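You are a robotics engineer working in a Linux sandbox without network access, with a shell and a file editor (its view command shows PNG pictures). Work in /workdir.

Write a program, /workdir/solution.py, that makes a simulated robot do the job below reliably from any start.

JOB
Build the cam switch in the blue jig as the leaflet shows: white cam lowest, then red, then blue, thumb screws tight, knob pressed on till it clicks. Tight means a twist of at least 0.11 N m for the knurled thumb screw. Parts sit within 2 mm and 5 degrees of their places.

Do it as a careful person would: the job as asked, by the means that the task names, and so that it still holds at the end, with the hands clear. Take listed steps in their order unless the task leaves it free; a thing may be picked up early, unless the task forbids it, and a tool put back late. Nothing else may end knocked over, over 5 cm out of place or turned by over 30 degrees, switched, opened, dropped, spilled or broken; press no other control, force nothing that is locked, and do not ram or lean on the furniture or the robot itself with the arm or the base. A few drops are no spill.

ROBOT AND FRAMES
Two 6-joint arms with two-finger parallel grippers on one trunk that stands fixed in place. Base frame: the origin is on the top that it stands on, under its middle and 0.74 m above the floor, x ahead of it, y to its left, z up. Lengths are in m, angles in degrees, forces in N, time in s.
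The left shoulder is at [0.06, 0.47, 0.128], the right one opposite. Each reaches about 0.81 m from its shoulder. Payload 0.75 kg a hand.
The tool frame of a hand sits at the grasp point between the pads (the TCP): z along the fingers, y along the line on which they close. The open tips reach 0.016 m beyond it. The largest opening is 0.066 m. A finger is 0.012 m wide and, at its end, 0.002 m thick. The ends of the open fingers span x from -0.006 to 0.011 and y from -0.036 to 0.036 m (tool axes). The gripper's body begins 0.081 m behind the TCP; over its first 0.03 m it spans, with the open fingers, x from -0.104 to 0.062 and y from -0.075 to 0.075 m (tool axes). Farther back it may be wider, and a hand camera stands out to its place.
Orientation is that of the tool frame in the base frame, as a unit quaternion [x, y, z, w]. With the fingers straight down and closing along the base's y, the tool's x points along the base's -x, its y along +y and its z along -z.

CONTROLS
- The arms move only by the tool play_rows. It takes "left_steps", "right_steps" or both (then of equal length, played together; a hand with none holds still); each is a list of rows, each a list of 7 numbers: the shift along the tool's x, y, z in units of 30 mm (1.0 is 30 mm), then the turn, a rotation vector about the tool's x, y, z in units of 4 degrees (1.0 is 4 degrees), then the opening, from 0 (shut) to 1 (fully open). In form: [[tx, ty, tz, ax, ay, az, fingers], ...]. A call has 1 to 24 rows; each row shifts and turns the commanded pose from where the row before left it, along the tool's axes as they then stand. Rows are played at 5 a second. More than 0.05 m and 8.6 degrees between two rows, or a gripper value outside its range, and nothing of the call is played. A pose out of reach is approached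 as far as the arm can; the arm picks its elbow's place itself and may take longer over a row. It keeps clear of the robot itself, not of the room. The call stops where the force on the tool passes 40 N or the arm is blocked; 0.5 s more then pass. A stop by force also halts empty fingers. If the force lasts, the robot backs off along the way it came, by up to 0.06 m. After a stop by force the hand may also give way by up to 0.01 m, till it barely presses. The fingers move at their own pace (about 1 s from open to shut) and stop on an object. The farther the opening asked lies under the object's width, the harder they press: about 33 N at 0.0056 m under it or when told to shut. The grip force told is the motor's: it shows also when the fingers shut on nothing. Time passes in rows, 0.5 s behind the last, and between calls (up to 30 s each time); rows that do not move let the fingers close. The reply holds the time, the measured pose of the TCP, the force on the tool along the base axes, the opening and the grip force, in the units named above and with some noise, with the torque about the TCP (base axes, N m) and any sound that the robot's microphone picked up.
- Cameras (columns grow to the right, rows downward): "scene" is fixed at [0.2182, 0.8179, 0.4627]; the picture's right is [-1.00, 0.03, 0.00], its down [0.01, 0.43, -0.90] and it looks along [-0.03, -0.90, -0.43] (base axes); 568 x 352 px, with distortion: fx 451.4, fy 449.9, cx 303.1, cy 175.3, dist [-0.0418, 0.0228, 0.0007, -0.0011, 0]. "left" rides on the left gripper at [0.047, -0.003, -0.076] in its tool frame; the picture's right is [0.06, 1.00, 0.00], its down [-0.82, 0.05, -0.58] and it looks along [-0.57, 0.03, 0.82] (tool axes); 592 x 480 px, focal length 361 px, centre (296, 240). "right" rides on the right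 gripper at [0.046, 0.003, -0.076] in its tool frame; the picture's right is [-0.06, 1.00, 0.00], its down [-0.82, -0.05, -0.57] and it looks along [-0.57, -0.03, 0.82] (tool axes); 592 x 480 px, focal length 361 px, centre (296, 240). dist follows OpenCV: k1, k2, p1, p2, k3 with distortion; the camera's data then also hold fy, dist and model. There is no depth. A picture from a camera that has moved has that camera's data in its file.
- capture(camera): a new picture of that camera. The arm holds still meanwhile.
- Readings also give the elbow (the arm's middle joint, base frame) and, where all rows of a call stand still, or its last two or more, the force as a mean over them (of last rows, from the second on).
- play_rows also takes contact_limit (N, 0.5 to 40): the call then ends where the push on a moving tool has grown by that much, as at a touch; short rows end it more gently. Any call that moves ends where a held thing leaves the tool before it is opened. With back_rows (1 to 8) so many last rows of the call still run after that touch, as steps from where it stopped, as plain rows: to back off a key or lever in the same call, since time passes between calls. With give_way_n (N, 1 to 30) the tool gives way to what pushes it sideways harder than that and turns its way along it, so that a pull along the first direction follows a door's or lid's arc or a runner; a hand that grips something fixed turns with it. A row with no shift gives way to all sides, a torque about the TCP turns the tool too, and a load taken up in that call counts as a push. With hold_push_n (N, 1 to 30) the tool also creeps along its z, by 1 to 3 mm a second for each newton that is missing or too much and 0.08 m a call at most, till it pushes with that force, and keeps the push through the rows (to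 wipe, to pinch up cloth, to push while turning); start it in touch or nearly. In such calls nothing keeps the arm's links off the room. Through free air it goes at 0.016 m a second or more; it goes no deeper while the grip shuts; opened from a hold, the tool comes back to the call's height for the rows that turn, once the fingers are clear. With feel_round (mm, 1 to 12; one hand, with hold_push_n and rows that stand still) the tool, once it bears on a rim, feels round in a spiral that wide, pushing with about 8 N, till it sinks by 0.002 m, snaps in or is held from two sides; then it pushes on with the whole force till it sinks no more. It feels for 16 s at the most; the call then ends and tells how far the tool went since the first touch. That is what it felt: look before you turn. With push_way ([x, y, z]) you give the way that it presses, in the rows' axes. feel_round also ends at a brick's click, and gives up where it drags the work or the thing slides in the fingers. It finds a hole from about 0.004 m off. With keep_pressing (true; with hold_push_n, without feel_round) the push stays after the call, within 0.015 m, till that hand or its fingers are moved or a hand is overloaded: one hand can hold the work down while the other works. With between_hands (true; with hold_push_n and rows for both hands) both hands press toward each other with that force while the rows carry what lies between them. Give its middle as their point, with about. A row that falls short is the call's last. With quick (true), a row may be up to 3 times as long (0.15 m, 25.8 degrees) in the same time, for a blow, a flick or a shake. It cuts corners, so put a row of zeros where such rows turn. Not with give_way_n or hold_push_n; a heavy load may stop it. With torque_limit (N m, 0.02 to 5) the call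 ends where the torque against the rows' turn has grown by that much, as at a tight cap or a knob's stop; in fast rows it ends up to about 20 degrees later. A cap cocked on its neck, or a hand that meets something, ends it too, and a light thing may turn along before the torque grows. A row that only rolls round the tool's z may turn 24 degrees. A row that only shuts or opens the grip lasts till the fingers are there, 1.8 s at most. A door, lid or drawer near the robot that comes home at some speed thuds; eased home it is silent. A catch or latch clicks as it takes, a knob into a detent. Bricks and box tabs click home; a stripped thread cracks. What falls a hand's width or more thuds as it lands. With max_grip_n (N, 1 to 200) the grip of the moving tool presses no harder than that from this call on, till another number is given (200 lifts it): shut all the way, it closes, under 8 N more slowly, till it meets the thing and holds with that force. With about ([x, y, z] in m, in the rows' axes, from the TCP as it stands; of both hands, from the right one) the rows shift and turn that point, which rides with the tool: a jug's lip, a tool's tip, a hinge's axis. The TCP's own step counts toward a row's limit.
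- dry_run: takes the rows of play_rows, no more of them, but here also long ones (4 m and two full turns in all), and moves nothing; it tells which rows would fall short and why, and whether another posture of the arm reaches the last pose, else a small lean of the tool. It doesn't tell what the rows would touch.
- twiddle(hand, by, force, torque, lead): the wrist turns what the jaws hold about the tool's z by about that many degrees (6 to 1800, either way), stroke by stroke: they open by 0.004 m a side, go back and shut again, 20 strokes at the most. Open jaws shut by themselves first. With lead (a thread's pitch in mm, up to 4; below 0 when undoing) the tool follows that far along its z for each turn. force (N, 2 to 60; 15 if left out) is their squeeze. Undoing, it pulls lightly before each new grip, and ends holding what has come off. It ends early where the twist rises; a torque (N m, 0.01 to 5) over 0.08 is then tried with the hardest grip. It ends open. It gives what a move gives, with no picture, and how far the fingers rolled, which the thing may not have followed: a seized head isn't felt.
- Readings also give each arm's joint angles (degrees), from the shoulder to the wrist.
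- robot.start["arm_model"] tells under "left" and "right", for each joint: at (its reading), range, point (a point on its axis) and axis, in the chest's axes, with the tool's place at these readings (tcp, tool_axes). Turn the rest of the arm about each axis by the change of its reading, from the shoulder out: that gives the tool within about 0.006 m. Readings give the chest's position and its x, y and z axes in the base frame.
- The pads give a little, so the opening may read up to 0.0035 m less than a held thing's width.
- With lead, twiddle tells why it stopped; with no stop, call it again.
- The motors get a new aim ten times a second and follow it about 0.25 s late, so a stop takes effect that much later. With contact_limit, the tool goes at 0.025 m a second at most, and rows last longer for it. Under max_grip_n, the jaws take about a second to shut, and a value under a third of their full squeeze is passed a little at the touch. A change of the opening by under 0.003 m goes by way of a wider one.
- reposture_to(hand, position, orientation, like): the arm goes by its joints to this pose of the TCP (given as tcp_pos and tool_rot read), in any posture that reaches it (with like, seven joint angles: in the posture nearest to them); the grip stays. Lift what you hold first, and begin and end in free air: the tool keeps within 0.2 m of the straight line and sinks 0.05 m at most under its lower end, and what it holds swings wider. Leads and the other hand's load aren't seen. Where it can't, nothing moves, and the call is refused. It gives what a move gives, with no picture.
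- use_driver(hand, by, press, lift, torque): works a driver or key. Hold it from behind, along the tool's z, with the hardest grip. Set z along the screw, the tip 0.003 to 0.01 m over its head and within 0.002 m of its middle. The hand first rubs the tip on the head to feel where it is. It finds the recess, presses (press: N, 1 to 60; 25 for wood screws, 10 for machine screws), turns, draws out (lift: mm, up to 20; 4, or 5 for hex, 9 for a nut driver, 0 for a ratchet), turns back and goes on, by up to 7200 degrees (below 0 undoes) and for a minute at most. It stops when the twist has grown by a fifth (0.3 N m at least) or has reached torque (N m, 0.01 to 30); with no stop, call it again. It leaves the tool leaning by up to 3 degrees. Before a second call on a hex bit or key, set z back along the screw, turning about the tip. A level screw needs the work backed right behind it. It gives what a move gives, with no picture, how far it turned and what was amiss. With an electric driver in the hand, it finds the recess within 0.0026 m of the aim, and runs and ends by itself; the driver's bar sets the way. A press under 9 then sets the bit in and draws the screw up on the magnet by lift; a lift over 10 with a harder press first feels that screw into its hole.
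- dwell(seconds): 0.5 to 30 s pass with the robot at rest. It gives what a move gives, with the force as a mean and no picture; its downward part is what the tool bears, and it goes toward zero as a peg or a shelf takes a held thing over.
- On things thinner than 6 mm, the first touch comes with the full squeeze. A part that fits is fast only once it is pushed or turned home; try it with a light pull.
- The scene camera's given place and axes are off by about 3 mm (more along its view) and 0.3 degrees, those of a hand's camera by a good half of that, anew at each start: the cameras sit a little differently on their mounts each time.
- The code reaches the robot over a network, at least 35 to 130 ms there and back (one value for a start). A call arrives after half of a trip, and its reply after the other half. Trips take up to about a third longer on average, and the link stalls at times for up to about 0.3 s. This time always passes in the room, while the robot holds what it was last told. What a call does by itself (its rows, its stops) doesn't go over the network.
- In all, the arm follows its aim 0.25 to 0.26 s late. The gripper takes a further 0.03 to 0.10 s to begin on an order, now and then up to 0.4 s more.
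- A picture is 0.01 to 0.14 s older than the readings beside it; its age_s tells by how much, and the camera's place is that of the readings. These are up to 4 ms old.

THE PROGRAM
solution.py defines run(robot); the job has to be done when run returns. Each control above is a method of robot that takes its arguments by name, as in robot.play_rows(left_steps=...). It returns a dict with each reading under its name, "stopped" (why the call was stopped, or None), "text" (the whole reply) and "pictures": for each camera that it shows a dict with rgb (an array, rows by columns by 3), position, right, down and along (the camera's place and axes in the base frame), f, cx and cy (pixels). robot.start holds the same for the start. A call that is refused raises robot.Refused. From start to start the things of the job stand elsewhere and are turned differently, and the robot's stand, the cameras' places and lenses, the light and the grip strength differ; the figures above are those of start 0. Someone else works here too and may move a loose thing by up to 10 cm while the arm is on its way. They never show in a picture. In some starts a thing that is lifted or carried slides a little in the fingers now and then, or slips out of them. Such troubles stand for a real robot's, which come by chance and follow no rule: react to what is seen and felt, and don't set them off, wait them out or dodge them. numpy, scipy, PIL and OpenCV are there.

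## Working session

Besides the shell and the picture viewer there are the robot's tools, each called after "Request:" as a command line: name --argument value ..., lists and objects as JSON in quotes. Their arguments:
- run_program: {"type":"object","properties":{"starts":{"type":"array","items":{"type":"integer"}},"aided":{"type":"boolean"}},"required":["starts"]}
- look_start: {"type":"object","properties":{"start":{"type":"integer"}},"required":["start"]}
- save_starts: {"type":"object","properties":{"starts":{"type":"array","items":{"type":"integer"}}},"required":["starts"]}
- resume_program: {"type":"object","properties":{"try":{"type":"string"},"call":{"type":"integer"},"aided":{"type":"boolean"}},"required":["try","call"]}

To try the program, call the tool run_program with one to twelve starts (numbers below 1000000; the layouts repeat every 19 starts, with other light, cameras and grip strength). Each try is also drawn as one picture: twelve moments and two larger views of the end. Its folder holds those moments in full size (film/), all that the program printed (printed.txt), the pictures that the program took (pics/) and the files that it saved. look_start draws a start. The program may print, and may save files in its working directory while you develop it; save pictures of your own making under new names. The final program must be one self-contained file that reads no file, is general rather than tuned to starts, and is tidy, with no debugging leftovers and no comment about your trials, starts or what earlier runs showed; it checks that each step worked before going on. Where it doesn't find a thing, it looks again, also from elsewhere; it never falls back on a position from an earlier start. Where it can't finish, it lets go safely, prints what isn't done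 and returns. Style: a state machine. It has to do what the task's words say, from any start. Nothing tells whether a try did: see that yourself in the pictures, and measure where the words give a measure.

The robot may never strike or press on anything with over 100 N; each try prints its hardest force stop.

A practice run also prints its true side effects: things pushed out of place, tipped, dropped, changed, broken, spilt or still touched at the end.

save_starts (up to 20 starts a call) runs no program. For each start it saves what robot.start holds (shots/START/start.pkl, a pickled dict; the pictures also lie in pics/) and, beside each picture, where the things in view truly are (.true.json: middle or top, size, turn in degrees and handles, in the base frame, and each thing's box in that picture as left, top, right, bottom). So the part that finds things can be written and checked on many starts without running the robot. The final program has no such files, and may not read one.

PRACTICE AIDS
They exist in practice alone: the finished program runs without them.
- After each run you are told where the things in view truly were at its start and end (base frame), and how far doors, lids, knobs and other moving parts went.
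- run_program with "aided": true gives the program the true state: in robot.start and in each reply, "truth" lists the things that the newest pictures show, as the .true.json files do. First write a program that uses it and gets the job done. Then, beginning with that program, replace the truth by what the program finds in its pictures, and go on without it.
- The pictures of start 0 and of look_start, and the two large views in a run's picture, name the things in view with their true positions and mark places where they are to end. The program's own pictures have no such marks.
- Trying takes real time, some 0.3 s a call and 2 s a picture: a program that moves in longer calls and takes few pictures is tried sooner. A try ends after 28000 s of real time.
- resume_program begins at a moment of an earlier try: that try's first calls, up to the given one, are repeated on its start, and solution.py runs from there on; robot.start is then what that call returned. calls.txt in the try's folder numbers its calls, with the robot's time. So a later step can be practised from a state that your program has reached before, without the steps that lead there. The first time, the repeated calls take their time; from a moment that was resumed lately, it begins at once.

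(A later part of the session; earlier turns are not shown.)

View /workdir/v/a.png

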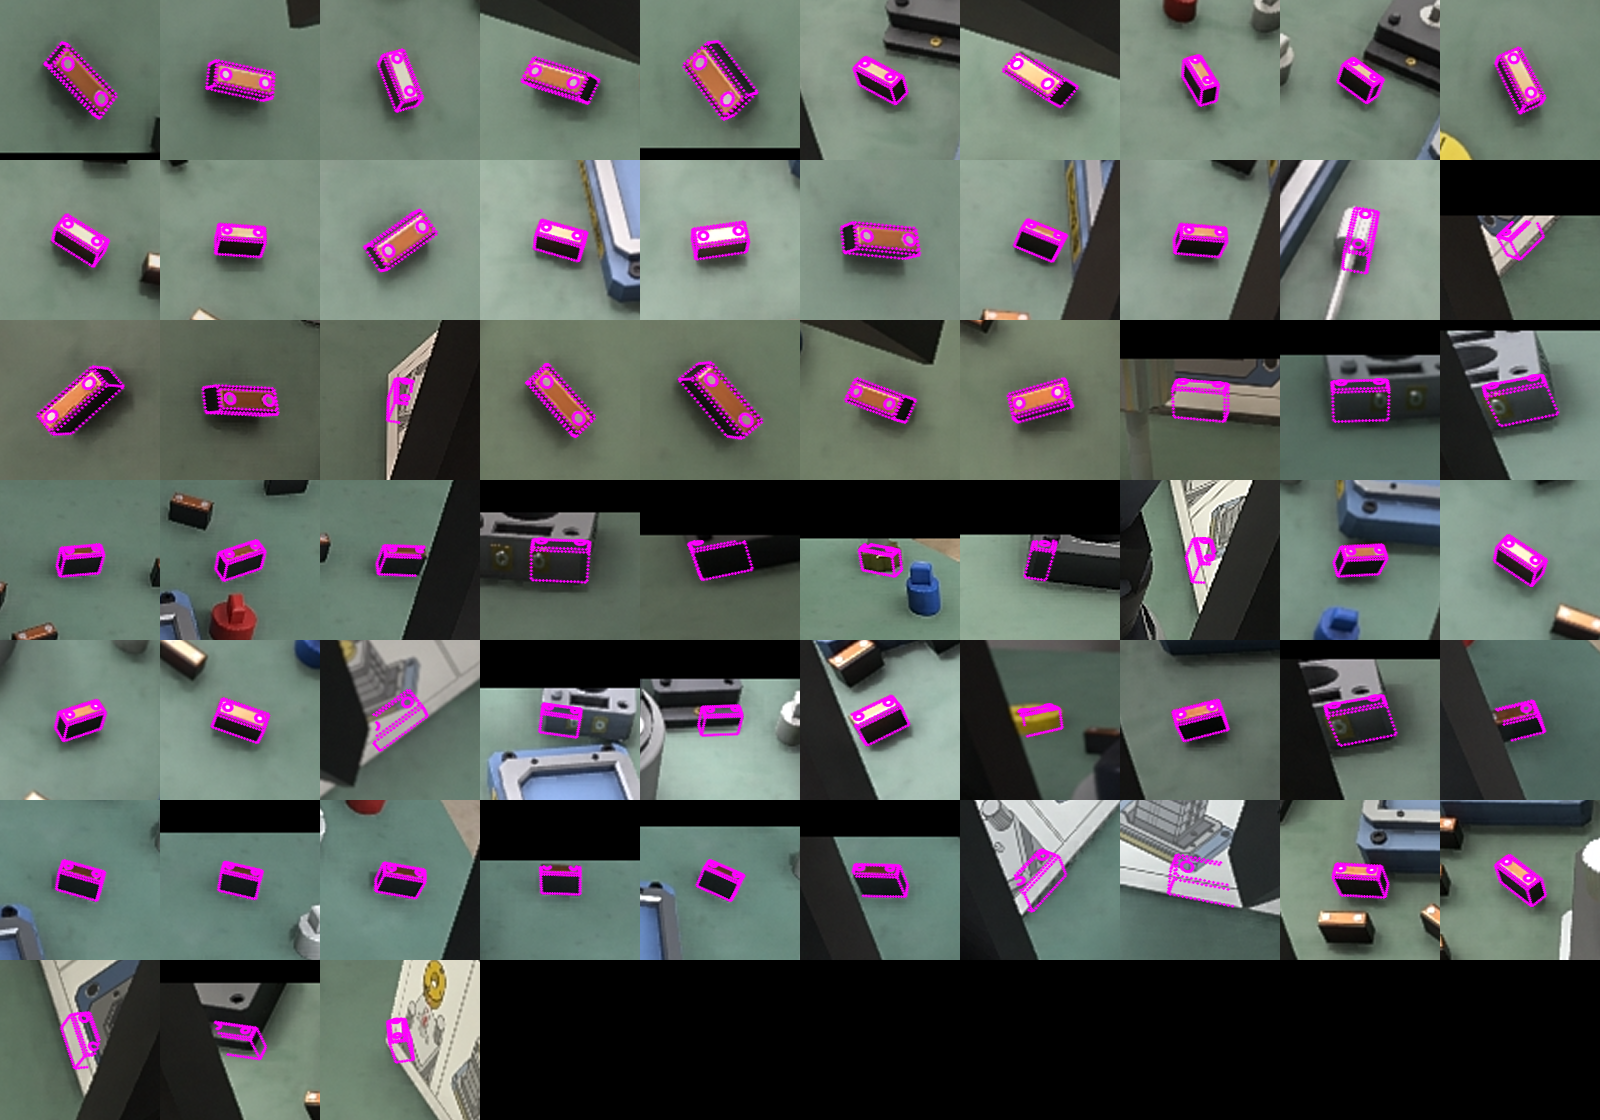

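```bash
cd /workdir; wc -l src/*.py; cat src/job.py
```

```text
   250 src/arm.py
   177 src/bench.py
    50 src/devtools.py
   157 src/find.py
   183 src/geom.py
   664 src/job.py
    39 src/kin.py
    74 src/model.py
    96 src/parts.py
   193 src/room.py
   165 src/track.py
  2048 total

# ---------------------------------------------------------------- the job

Plan = namedtuple('Plan', 'cost arm thing hold opening seat')
SURVEY = [(25, 290, 25), (55, 370, 0), (85, 290, 0), (100, 170, 0), (55, 200, 10)]
SPOTS = [np.array([x, y, 0.0]) for x in (10, 150, 290) for y in (-330, -210, -90, 90, 210, 330)]
HEAD_WIDTH, HEAD_OPENING = 15.6, 20.2
RUN_DOWN, HOME = np.radians(2600), np.radians([3200, 3800, 4400, 5000])
JUST_TAKEN = np.array([2, 0.4, 0.6, 0.01, 0.01, 0.02])
STEADY = np.array([1, 0.3, 0.25, 0.005, 0.005, 0.01])
SLID = np.array([4, 0.4, 4, 0.012, 0.12, 0.02])


def raised(place, by):
    return pose((0, 0, by)) @ place


def hovering(pick):
    """From where the hand looks at what it is about to take."""
    return raised(pick, 17) @ pose((0, 0, -28))


def crowding(room):
    """The cost of having only so many mm of room."""
    return 0.0 if room > 10 else 0.5 * (10 - room) + 4 * max(0, 4 - room) + 15 * max(0, 2 - room)


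def strain(arm, tool):
    """The cost of a posture: an arm stretched, a wrist turned far, or the hand close to the mast."""
    joints = arm.model.joints(tool)
    if joints is None:
        return np.inf
    told, roll = links(arm.model.shoulder, joints - arm.lags.mean(0))[0], np.degrees(abs(joints[5]))
    room = clearance(np.array([carry(place, OPEN_HAND) for place in (tool, told)]), BODY).min()
    stretch = max(0.0, 60 - np.degrees(joints[2])) / 3
    return stretch + max(0.0, roll - 45) / 15 + max(0.0, roll - 150) + crowding(room - 2) if room > -2 else np.inf


class Builder:
    """The state machine: each state does one thing, checks it and returns the next state."""

    def __init__(self, robot):
        self.link = Link(robot)
        self.arms = [Arm(self.link, hand) for hand in ('left', 'right')]
        self.bench = Bench([arm.model for arm in self.arms])
        self.views, self.failed = [], []
        self.plan = self.held = self.target = self.seat = self.centre = None
        self.last_seen = np.array([150.0, 0.0, 0.0])
        self.attempts = self.hitches = self.turned = 0
        self.sought = False

    def run(self):
        state = self.survey
        while state is not None:
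            note_state(self, state)  #dev
            try:
                state = state()
            except self.link.robot.Refused:
                note('refused', traceback.format_exc()[-300:])  #dev
                state = self.after_refusal(state)

    def after_refusal(self, state):
        self.attempts += 1
        for arm in self.arms:
            arm.sure_of_aim = False
        if state in (self.give_up, self.finish):
            return None
        return self.give_up if self.attempts > 12 or not self.bench.things else self.choose if self.held is None else self.mend

    @property
    def step(self):
        return STEPS[len(self.bench.built)]

    # -- getting about

    def way(self, arm, goal, onward=()):
        """A route to a pose, and through others after it, that the robot would follow; or None."""
        if not arm.sure_of_aim:
            arm.regain_aim()
        points = hand_points(max(arm.opening(), arm.grip))
        if self.held is not None and arm is self.plan.arm:
            points = np.vstack([points, carry(self.held, SHAPES[self.step.name].points[::5])])
        beyond = [arm.model.joints(place) for place in onward]
        if any(joints is None for joints in beyond):
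            return None
        tried = routes(arm, goal, points, self.bench.obstacles(), self.bench.ground)
        return next((path for path in tried if arm.allows(path + beyond)), None)

    def travel(self, arm, goal):
        path = self.way(arm, goal)
        return path is not None and arm.follow(path, 40, 1)

    def park(self, arm):
        goal = hanging((290, 450 * arm.side, 200), 0)
        for rise in (np.clip(175 - arm.tool()[2, 3], 5, 50), 30):
            if np.linalg.norm((arm.tool() - goal)[:3, 3]) > 40:
                arm.move(raised(arm.tool(), rise), 20)
                self.travel(arm, goal)

    def make_way(self, arm):
        for other in self.arms:
            if other is not arm:
                self.park(other)

    def visit(self, arm, point, back=45, height=150, turn=0):
        """Takes a hand to where its camera has a point in view; tells whether it got there."""
        toward = point - arm.model.shoulder
        heading = np.arctan2(toward[1], toward[0]) + np.radians(turn)
        return self.travel(arm, hanging((point[0], point[1], height), heading) @ pose((back, 0, 0)))

    def view_of(self, point, turn=0):
        """A view of a point from the nearer hand that gets there, or None."""
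        for arm in sorted(self.arms, key=lambda arm: np.linalg.norm(point - arm.model.shoulder)):
            self.make_way(arm)
            if any(self.visit(arm, point, back, 140 + point[2] / 2, turn) for back in (45, 80, 115)):
                return arm.look()
        return None

    # -- planning

    def room_at(self, pick, thing, opening):
        return clearance(carry(pick, hand_points(round(opening))), self.bench.obstacles(thing, pick))

    def plans_with(self, cost, arm, thing, hold):
        """Plans that take a thing in this way, one for each way round that it fits its seat."""
        step, pick = self.step, thing.pose @ hold.taking
        cost += strain(arm, pick)
        if cost > 300 or any(arm.model.joints(place) is None for place in (hovering(pick), raised(pick, 65))):
            return
        openings = [min(hold.span + spare, FULL_OPENING) for spare in (12, 7)]
        rooms = [crowding(self.room_at(pick, thing, opening)) + 3 * k for k, opening in enumerate(openings)]
        opening = openings[int(np.argmin(rooms))]
        cost += min(rooms) + min(30, self.bench.ground.intrusion(carry(pick, OPEN_HAND)) / 2)
        cost += 25 * sum(np.abs(gap(pick, other) / (15, 15, 15, 0.2, 0.2, 0.2)).max() < 1 for other in self.failed)
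        if min(rooms) > 100:
            return
        if hold.makeshift:
            yield Plan(cost, arm, thing, hold, opening, None)
            return
        for extra, seat in self.seats(arm, hold.keeping, hold.width):
            yield Plan(cost + extra, arm, thing, hold, opening, seat)

    def seats(self, arm, keeping, width):
        """The ways round that the part fits its seat and the arm gets it there, each with its cost."""
        step = self.step
        standing = [obstacle for name, place in self.bench.built if name == 'screw'
                    for obstacle in obstacles_of(name, self.bench.jig @ place)]
        for turn in {'foot': (0,), 'screw': range(0, 360, 30)}.get(step.name, (0, 180)):
            seat = upright(step.seat, np.radians(turn))
            put = self.bench.jig @ seat @ keeping
            cost = strain(arm, put) + strain(arm, raised(put, step.mouth + 26))
            cost += crowding(clearance(carry(put, hand_points(width + 8)), standing))
            if cost < 200:
                yield cost, seat

    def plans(self, things):
        """Ways to take one of these things, the cheapest first; those by the mast or the growing stack go early."""
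        options, waiting = [], []
        for arm, thing in product(self.arms, things):
            reach, from_jig, from_mast = (np.linalg.norm(thing.pose[:2, 3] - point[:2])
                                          for point in (arm.model.shoulder, self.bench.jig[:3, 3], 0 * Z))
            cost = reach / 40 + min(from_jig, 130) / 4 + 2.5 * np.clip(from_mast - 95, 0, 25)
            options += [(cost + hold.cost, arm, thing, hold) for hold in holds_for(self.step.name)]
        for option in sorted(options, key=lambda option: option[0]):
            while waiting and waiting[0].cost < option[0] + 5:
                yield waiting.pop(0)
            waiting = sorted(waiting + list(self.plans_with(*option)), key=lambda plan: plan.cost)
        yield from waiting

    def first_feasible(self, plans):
        """The cheapest plan that the robot would follow; each pose is asked about only once."""
        answers = {}

        def reachable(arm, *poses):
            key = (arm.hand, poses[-1].round(2).tobytes())
            if key not in answers:
                self.make_way(arm)
                answers[key] = self.way(arm, poses[0], poses[1:]) is not None
            return answers[key]

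        for plan in plans:
            pick = plan.thing.pose @ plan.hold.taking
            if len(answers) > 100:
                break
            if reachable(plan.arm, hovering(pick), raised(pick, 17), pick):
                put = None if plan.hold.makeshift else self.bench.jig @ plan.seat @ plan.hold.keeping
                if put is None or reachable(plan.arm, raised(put, self.step.mouth + 25), put):
                    return plan
        return None

    def free_places(self, arm):
        """Poses of the tool that stand the held part on bare table, the handiest first."""
        obstacles, found = self.bench.obstacles() + BODY, []
        points = np.vstack([OPEN_HAND, carry(self.held, SHAPES[self.step.name].points[::5])])
        for x, y, turn in product(range(60, 340, 35), range(-330, 340, 35), np.radians(range(0, 360, 60))):
            tool = upright((x, y, 0), turn) @ inverse(self.held)
            if self.bench.ground.is_bare(np.array([x, y])) and math.hypot(x, y) > 130 and arm.model.joints(tool) is not None:
                placed = carry(tool, points)
                cost = np.linalg.norm((tool - arm.tool())[:2, 3]) / 15 + strain(arm, tool) + self.bench.ground.intrusion(placed)
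                found.append((cost + 2 * max(0.0, 25 - clearance(placed, obstacles)), tool))
        return [tool for _, tool in sorted(found, key=lambda entry: entry[0])[:25]]

    # -- seeing

    def fit_held(self, view, spread=STEADY):
        """Brings the held part's pose in the hand up to date; tells whether it was seen."""
        members, guess = [(SHAPES[self.step.name], np.eye(4))], inverse(view.mount) @ self.held
        axes = np.kron(np.eye(2), self.held[:3, :3])
        tight, loose = (axes.T @ np.diag(1 / np.square(sizes)) @ axes for sizes in (spread, SLID))
        fit = best_of(fit_edges(view, members, guess, tight, (), (5, 3, 2), start)
                      for start in (guess, slide(view, members, guess, 8)[1]))
        moved = np.linalg.norm(gap(guess, fit.place)[:3]) > (0.5 if spread is STEADY else 2.5)
        if moved or fit.score < 0.6:
            tipped = [inverse(view.mount) @ pose((0, 0, 12 + down), rotation_of(Y * tip)) @ pose((0, 0, -12)) @ self.held
                      for down, tip in product((0, 3, 6), np.radians([0, 4, -4, 9, -9, 15, -15]))]
            other = best_of(fit_edges(view, members, guess, loose, (), (5, 3, 2), slide(view, members, start, 20)[1])
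                            for start in tipped)
            note('doubt', fit.score, other.score, gap(self.held, view.mount @ other.place))  #dev
            fit = other if other.score > fit.score + 0.02 + 0.5 * np.linalg.norm(gap(fit.place, other.place)[3:]) else fit
        if self.step.name == 'screw':
            fit.place = tipped_screw(view, fit.place, guess, 1.3 if spread is STEADY else 0.3 * (spread is SLID))
        note_fit(view, 'held', members, fit, (), gap(guess, fit.place))  #dev
        if fit.score > 0.5 and (spread is not STEADY or np.linalg.norm(gap(guess, fit.place)[:3]) > 0.5):
            self.held = view.mount @ fit.place
        return fit.score > 0.45

    def sight_seat(self):
        """Looks at the held part and the stack together; the seat's pose as this arm reckons it, or None."""
        view = self.plan.arm.look()
        if not self.holding() or not self.fit_held(view):
            return None
        blockers = [(SHAPES[self.step.name], inverse(view.mount) @ self.held)]
        stack = self.bench.find_stack(view, blockers)
        if stack.score < 0.35 and stack.count > 300:
            return None
        if stack.score < 0.42 or stack.count < 120:
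            stack.place = view.place(self.bench.jig)
        if not self.bench.wanted('plate'):
            stack = self.bench.find_top(view, stack, blockers)
        seat = view.camera() @ stack.place @ self.plan.seat
        if self.step.name == 'screw':
            seat = seat @ upright((0, 0, 0), yaw_of(inverse(seat) @ self.plan.arm.tool() @ self.held))
        return seat

    def find_screw(self, view, thing):
        """The fit of a screw that stands, perhaps leaning, in the holder."""
        holder = self.bench.named('holder')[0]
        stand = best_fit(view, 'holder', [view.place(holder.pose)], 8, LYING)
        guess = (stand.place if stand.score > 0.5 else view.place(holder.pose)) @ inverse(holder.pose) @ thing.pose
        fit = best_fit(view, 'screw head', [guess], 6, np.array([3, 3, 0.3, 1e-3, 1e-3, 1e-3]))
        note_fit(view, 'screw', [(SHAPES['screw head'], np.eye(4))], fit, (), gap(guess, fit.place))  #dev
        lean = np.cross(Z, gap(guess, fit.place)[:3]) / 73
        fit.place = fit.place @ pose((0, 0, 94), rotation_of(lean)) @ pose((0, 0, -94))
        return fit

    def holding(self):
        opening, hold = self.plan.arm.opening(), self.plan.hold
        return opening > 3 if hold.makeshift else abs(opening + 1.2 - hold.width) < 2.5

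    def is_seated(self, view):
        """Whether a view shows the part in its seat."""
        name = self.step.name
        members, covering = [(SHAPES[name], np.eye(4))], [(SHAPES[name], view.place(self.bench.jig @ self.plan.seat))]
        stack = self.bench.find_stack(view, covering)
        if stack.score < 0.42:
            stack.place = view.place(self.bench.jig)
        base = (stack if self.bench.wanted('plate') else self.bench.find_top(view, stack, covering)).place
        guess = base @ self.plan.seat
        if name == 'bridge':
            pixels = view.project(carry(guess, list(product(np.linspace(-2.8, 2.8, 7), np.linspace(-5, 5, 9), [12.8]))))
            share = view.sample((view.colours['copper'] | view.colours['glare']).astype(np.float32), pixels).mean()
            note('copper', 100 * share)  #dev
            return share > 0.7
        blockers, lean = [(shape, base @ place) for shape, place in self.bench.members()], 0.002 if name == 'screw' else 0.03
        fit = best_of(fit_edges(view, members, guess, np.array([0.5, 0.5, 5, lean, lean, 0.08]), blockers, (5, 3, 2),
                                guess @ pose((0, 0, by))) for by in (0, 3, 6, 10, 14))
        off = gap(guess, fit.place)
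        note_fit(view, 'placed', members, fit, blockers, off)  #dev
        return fit.score > 0.42 and abs(off[2] - 0.3) < 3

    # -- states: finding

    def survey(self):
        """Looks over the table with both hands' cameras."""
        for arm in self.arms:
            arm.regain_aim()
< truncated lines 300-378 >
...d(pick)
            return self.choose
        view = arm.look()
        shown = self.bench.take_in(view)
        fit = self.find_screw(view, thing) if thing.name == 'screw' else shown.get(thing)
        if fit is None or fit.score < 0.4 or thing.name != self.step.name:
            thing.misses += 1
            self.failed.append(pick)
            return self.choose
        place = view.camera() @ fit.place
        self.target = place if thing.name == 'screw' else levelled(place, place[2, 3])
        if abs(wrap(yaw_of(place) - yaw_of(before))) > np.pi / 2 and thing.name != 'foot':
            self.target = self.target @ HALF_TURN
        off = gap(before, self.target)
        hemmed = self.room_at(self.target @ self.plan.hold.taking, thing, self.plan.opening) < min(room - 2, 3)
        moved = np.linalg.norm(off[:2]) > 12 or abs(off[5]) > 0.15 or hemmed
        return self.choose if moved and thing.name != 'screw' else self.grasp

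    def grasp(self):
        arm, hold, shape = self.plan.arm, self.plan.hold, SHAPES[self.step.name]
        clear = min(shape.high[2] + TIP - hold.taking[2, 3], 14) + 4
        if self.room_at(self.target @ hold.taking, self.plan.thing, arm.grip) < 8:
            arm.set_grip(self.plan.opening)
        arm.grip = self.plan.opening
        leeway = max(1.2, 0.17 * (self.plan.opening - hold.span))
        straight = max(0.0, clear - 4 - leeway / (arm.slant(self.target @ hold.taking) + 1e-6))
        if not arm.poise(raised(self.target @ hold.taking, straight), np.eye(4), clear + 2 - straight):
            return self.let_go
        view = arm.look()
        if self.step.name == 'screw':
            fit = best_fit(view, 'screw head', [view.place(self.target)], 3, np.array([3, 3, 0.5, 1e-3, 1e-3, 1e-3]))
        else:
            fit = best_fit(view, self.step.name, [view.place(self.target)], 3, np.array([3, 3, 0.7, 0.006, 0.006, 0.05]))
        note_fit(view, 'near', [(shape, np.eye(4))], fit, (), gap(view.place(self.target), fit.place))  #dev
        if fit.score < 0.4:
            return self.let_go
        self.target = view.camera() @ fit.place
        pick = self.target @ hold.taking
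        arm.settle(raised(pick, straight), over=clear - 3 - straight, within=1.1, turn=1.5, lean=1.2, tries=4)
        if not arm.settle(raised(pick, straight), within=2.2, turn=5, lean=3, tries=0):
            return self.let_go
        start, arc = arm.joints(), arm.tool()[2, 3] - pick[2, 3] - (straight or -3)
        arm.sink(start, pick[2, 3], arc=arc, pace=6)
        over = arm.tool()[2, 3] - pick[2, 3]
        if 1.2 < over < 6 and arm.sure_of_aim:
            arm.sink(start, pick[2, 3] - min(over, 3), arc=arc)
        if arm.tool()[2, 3] - pick[2, 3] > 4:
            return self.let_go
        held, nominal = inverse(arm.tool()) @ self.target, inverse(hold.keeping)
        tipped = vector_of(held[:3, :3] @ nominal[:3, :3].T)[1]
        self.held = pose((held[0, 3], 0, held[2, 3]), rotation_of(Y * tipped) @ nominal[:3, :3])
        arm.set_grip(0, max_grip_n=200)
        note('grip', arm.opening(), arm.reading('gripper_force'), gap(nominal, held))  #dev
        return self.lift if self.holding() else self.let_go

    def lift(self):
        arm = self.plan.arm
        self.bench.things.remove(self.plan.thing)
        height = 55 if self.step.name == 'screw' else 25
        arm.move(self.target @ pose((0, 0, height)) @ inverse(self.target) @ arm.tool(), 12, 1)
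        if self.holding() and self.plan.hold.makeshift:
            return self.set_down
        return self.bring if self.holding() and self.fit_held(arm.look(), JUST_TAKEN) else self.mend

    def let_go(self):
        """Leaves the part where it lies, to try another way."""
        arm = self.plan.arm
        self.failed.append(self.target @ self.plan.hold.taking)
        self.held = None
        arm.set_grip(self.plan.opening)
        arm.move(hovering(arm.tool()), 10)
        return self.choose

    # -- states: placing

    def bring(self):
        """Carries the part to its seat, the way round that suits how it now lies in the hand."""
        arm, keeping, seat = self.plan.arm, inverse(self.held), None
        for _, way_round in sorted(self.seats(arm, keeping, self.plan.hold.width), key=lambda entry: entry[0]):
            put = self.bench.jig @ way_round @ keeping
            path = self.way(arm, raised(put, self.step.mouth + 22), [put])
            if path is not None:
                self.plan = self.plan._replace(seat=way_round)
                seat = self.sight_seat() if arm.follow(path, 40, 1) else None
                break
        if seat is None or not arm.poise(raised(seat, self.step.mouth - 1), self.held, 10):
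            return self.mend
        return self.align

    def align(self):
        """Looks and corrects till the part hangs over its seat; after misses it aims a little aside."""
        arm = self.plan.arm
        aside = 0.9 * (self.hitches > 1) * np.array([np.cos(2.4 * self.hitches), np.sin(2.4 * self.hitches), 0])
        for _ in range(5):
            self.seat = self.sight_seat()
            if self.seat is None:
                return self.mend
            goal = raised(self.seat, self.step.mouth - 1) @ pose(aside)
            if arm.settle(goal, self.held, 2.5, 0.65, 0.8, 1.0, 0):
                break
            arm.settle(goal, self.held, 4)
        return self.insert if self.holding() and arm.settle(goal, self.held, 0, 2, 3, 3, 0) else self.mend

    def insert(self):
        """Lowers the part in small steps, and backs off if it stops short of its seat."""
        arm, step = self.plan.arm, self.step
        start, level = arm.joints(), self.seat[2, 3]
        lowest = carry(inverse(self.held), [(-3, 0, TIP), (9, 0, TIP)])[:, 2].min()
        floor = {'bridge': step.mouth - lowest, 'screw': 9, 'knob': 5}.get(step.name, 0)
        arc = (arm.tool() @ self.held)[2, 3] - level - step.mouth + 3
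        depths = np.linspace(step.mouth - 3, floor - 2.5, int((step.mouth - floor) / 5) + 2)
        self.link.sounds = ''
        for depth in np.r_[depths[:-1][:3], depths[4:-1:2], depths[-1]]:
            arm.sink(start, level + depth, self.held, arc)
            height = (arm.tool() @ self.held)[2, 3] - level
            if height > depth + 4.5 or not self.holding():
                break
        note('inserted', height, floor)  #dev
        if not self.holding():
            return self.mend
        if height < floor + 2.5:
            return self.press if step.name == 'knob' else self.release
        self.hitches += 1
        arm.move(raised(arm.tool(), step.mouth + 8 - height), 8)
        if self.hitches > 6 or not arm.poise(raised(self.seat, step.mouth - 1), self.held, 10):
            return self.mend
        if step.name == 'screw':
            self.fit_held(arm.look(), SLID)
        return self.align

    def press(self):
        """Presses the knob on till it clicks."""
        arm = self.plan.arm
        for force in (22, 28, 30):
            if 'snap' not in self.link.sounds and 'click' not in self.link.sounds:
                arm.play([arm.aim] * 12, hold_push_n=force)
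                arm.aim, arm.sure_of_aim = arm.told_tool(), False
                note('press', self.link.sounds, (arm.tool() @ self.held)[2, 3])  #dev
        return self.release

    def withdraw(self, opening):
        """Opens the fingers and takes the hand up to where it sees what it held."""
        arm = self.plan.arm
        if arm.sure_of_aim:
            arm.play(arm.aims([arm.command_for(arm.joints(), np.zeros(6))], 5))
        arm.set_grip(opening, max_grip_n=200)
        self.held = None
        arm.move(raised(arm.tool(), 26), 8)
        arm.grip = FULL_OPENING
        for back in (40, 20, 0):
            path = arm.line(raised(arm.tool(), 28) @ pose((back, 0, 0)))
            if path and arm.allows(path):
                arm.follow(path, 15, 1)
                break

    def release(self):
        self.withdraw(self.plan.hold.width + (6 if self.step.name == 'screw' else 8))
        self.turned = 0.0
        return self.reach_head if self.step.name == 'screw' else self.check

    def check(self):
        """Counts the part as built if a picture shows it in its seat."""
        seat = self.bench.jig @ self.plan.seat
        views = chain([self.plan.arm.look()], (self.view_of(seat[:3, 3], turn) for turn in (45, -45)))
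        if any(view is not None and self.is_seated(view) for view in views):
            self.bench.built.append((self.step.name, self.plan.seat))
            self.attempts, self.failed = 0, []
            return self.choose
        self.last_seen, self.turned = seat[:3, 3], 0.0
        return self.reach_head if self.step.name == 'screw' else self.choose

    # -- states: tightening

    def reach_head(self):
        """Sets a hand's fingers, straight down, round the head of the screw that stands in its hole."""
        self.attempts += 1
        seat, plans = upright(self.step.seat), []
        for arm, heading in product(self.arms, np.radians(range(0, 360, 20))):
            hold = hanging((0, 0, 96 + TIP), heading)
            tool = self.bench.jig @ seat @ hold
            if all(arm.model.joints(raised(tool, by)) is not None for by in (0, 40)):
                cost = strain(arm, tool) - min(clearance(carry(tool, OPEN_HAND), BODY), 70) / 4 + 6 * (arm is not self.plan.arm)
                plans.append(Plan(cost, arm, None, Hold(0, HEAD_WIDTH, HEAD_WIDTH, hold, hold, False), HEAD_OPENING + 1.5, seat))
        for self.plan in sorted(plans, key=lambda plan: plan.cost) if self.attempts < 12 else ():
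            arm, tool = self.plan.arm, self.bench.jig @ seat @ self.plan.hold.taking
            self.make_way(arm)
            if self.way(arm, raised(tool, 36), [tool]) is not None and self.travel(arm, raised(tool, 36)):
                break
        else:
            return self.give_up
        arm.grip = self.plan.opening
        arm.poise(tool, np.eye(4), 22)
        view = arm.look()
        stack = self.bench.find_stack(view)
        tool = (view.camera() @ stack.place if stack.score > 0.42 else self.bench.jig) @ seat @ self.plan.hold.taking
        arm.settle(tool, over=15, within=0.7, turn=3, lean=1.2)
        start = arm.joints()
        for by in (10, 5, 1.5):
            arm.sink(start, tool[2, 3] + by, arc=25)
            if arm.tool()[2, 3] > tool[2, 3] + by + 4.5:
                self.withdraw(self.plan.opening)
                return self.reach_head
        self.target = pose(tool[:3, 3], arm.tool()[:3, :3])
        return self.tighten

    def take_head(self, angle, squeeze):
        """Opens the fingers, rolls them back to an angle and shuts them on the head; tells whether they hold it."""
        arm = self.plan.arm
        arm.set_grip(HEAD_OPENING)
        off = (arm.tool() - self.target)[:3, 3]
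        if not arm.sure_of_aim:
            arm.regain_aim()
        elif np.linalg.norm(off[:2]) > 1.8 or abs(off[2]) > 2.5:
            self.centre += np.clip(0.4 * (arm.model.joints(self.target) - arm.joints())[:5], -0.003, 0.003)
        arm.play(arm.aims([np.r_[self.centre, arm.joints()[5]]], 5))
        return arm.roll(angle, 23, torque_limit=0.3) and arm.set_grip(0, max_grip_n=squeeze) and self.holding()

    def turn_head(self, angle, pace, torque):
        """Turns the held head; tells whether it resisted with that torque."""
        arm = self.plan.arm
        before = arm.joints()[5]
        arm.roll(angle, pace, torque_limit=torque)
        self.turned += max(arm.joints()[5] - before, 1.0)
        note('stroke', arm.reading('gripper_force'), torque, np.degrees(arm.joints()[5] - before), (arm.tool() - self.target)[:3, 3], arm.opening(), arm.reading('wrist_torque')[2], (self.link.reading['stopped'] or '')[30:55])  #dev
        return 'torque' in (self.link.reading['stopped'] or '')

    def tighten(self):
        """Runs the screw down with a light grip, turns it home with the hardest, and feels whether it resists."""
        arm = self.plan.arm
        low, high = arm.free_roll()
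        self.centre = arm.command_for(arm.model.joints(self.target), np.zeros(6))[:5]
        note('range', np.degrees(low), np.degrees(high))  #dev
        first = max(low, (low + high) / 2 - 0.5)
        for home in HOME:
            while self.turned < home:
                gently = self.turned < RUN_DOWN
                if not self.take_head(low, 18 if gently else 200):
                    self.withdraw(HEAD_OPENING)
                    return self.reach_head
                self.turn_head(high, 18 if gently else 10, 0.3)
            resisted = sum(self.take_head(first, 200) and self.turn_head(min(high, first + 0.9), 2.5, 0.11) for _ in range(3))
            if resisted > 1:
                break
        else:
            print('A thumb screw was turned far enough to be tight, but was not felt to resist.')
        self.withdraw(HEAD_OPENING)
        return self.check

    # -- states: when something is amiss

    def mend(self):
        """After a hitch on the way: goes on if the part is still held well."""
        arm = self.plan.arm
        self.hitches += 1
        self.last_seen = (arm.tool() @ self.held)[:3, 3]
        arm.set_grip(0)
        if arm.opening() < 3:
            self.held, arm.grip = None, FULL_OPENING
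            arm.move(raised(arm.tool(), 30), 10)
            return self.choose
        arm.move(raised(arm.tool(), 10), 8, 1)
        if self.hitches < (14 if self.step.name == 'screw' else 6) and self.holding() and not self.plan.hold.makeshift and self.fit_held(arm.look(), SLID):
            return self.bring
        return self.set_down if self.hitches > 1 else self.mend

    def put_on_table(self):
        """Stands the held part on a free spot; tells whether it did."""
        arm = self.plan.arm
        for tool in self.free_places(arm):
            if self.way(arm, raised(tool, 30), [tool]) is not None and self.travel(arm, raised(tool, 30)):
                start = arm.joints()
                for by in (14, 7, 2, -2):
                    arm.sink(start, tool[2, 3] + by, arc=0)
                    if arm.tool()[2, 3] > tool[2, 3] + by + 3.5:
                        break
                self.last_seen = (tool @ self.held)[:3, 3]
                self.bench.expect(self.step.name, tool @ self.held)
                self.withdraw(arm.opening() + 12)
                return True
        return False

    def set_down(self):
        """Puts the part down, to take it anew."""
        self.failed.append(self.target @ self.plan.hold.taking)
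        return self.choose if self.put_on_table() else self.give_up

    def give_up(self):
        print('Not done:', ', '.join(step.name for step in STEPS[len(self.bench.built):]))
        if self.held is not None and not self.put_on_table():
            self.withdraw(FULL_OPENING)
        return self.finish

    def finish(self):
        for arm in self.arms:
            self.park(arm)
        return None


def run(robot):
    Builder(robot).run()
```

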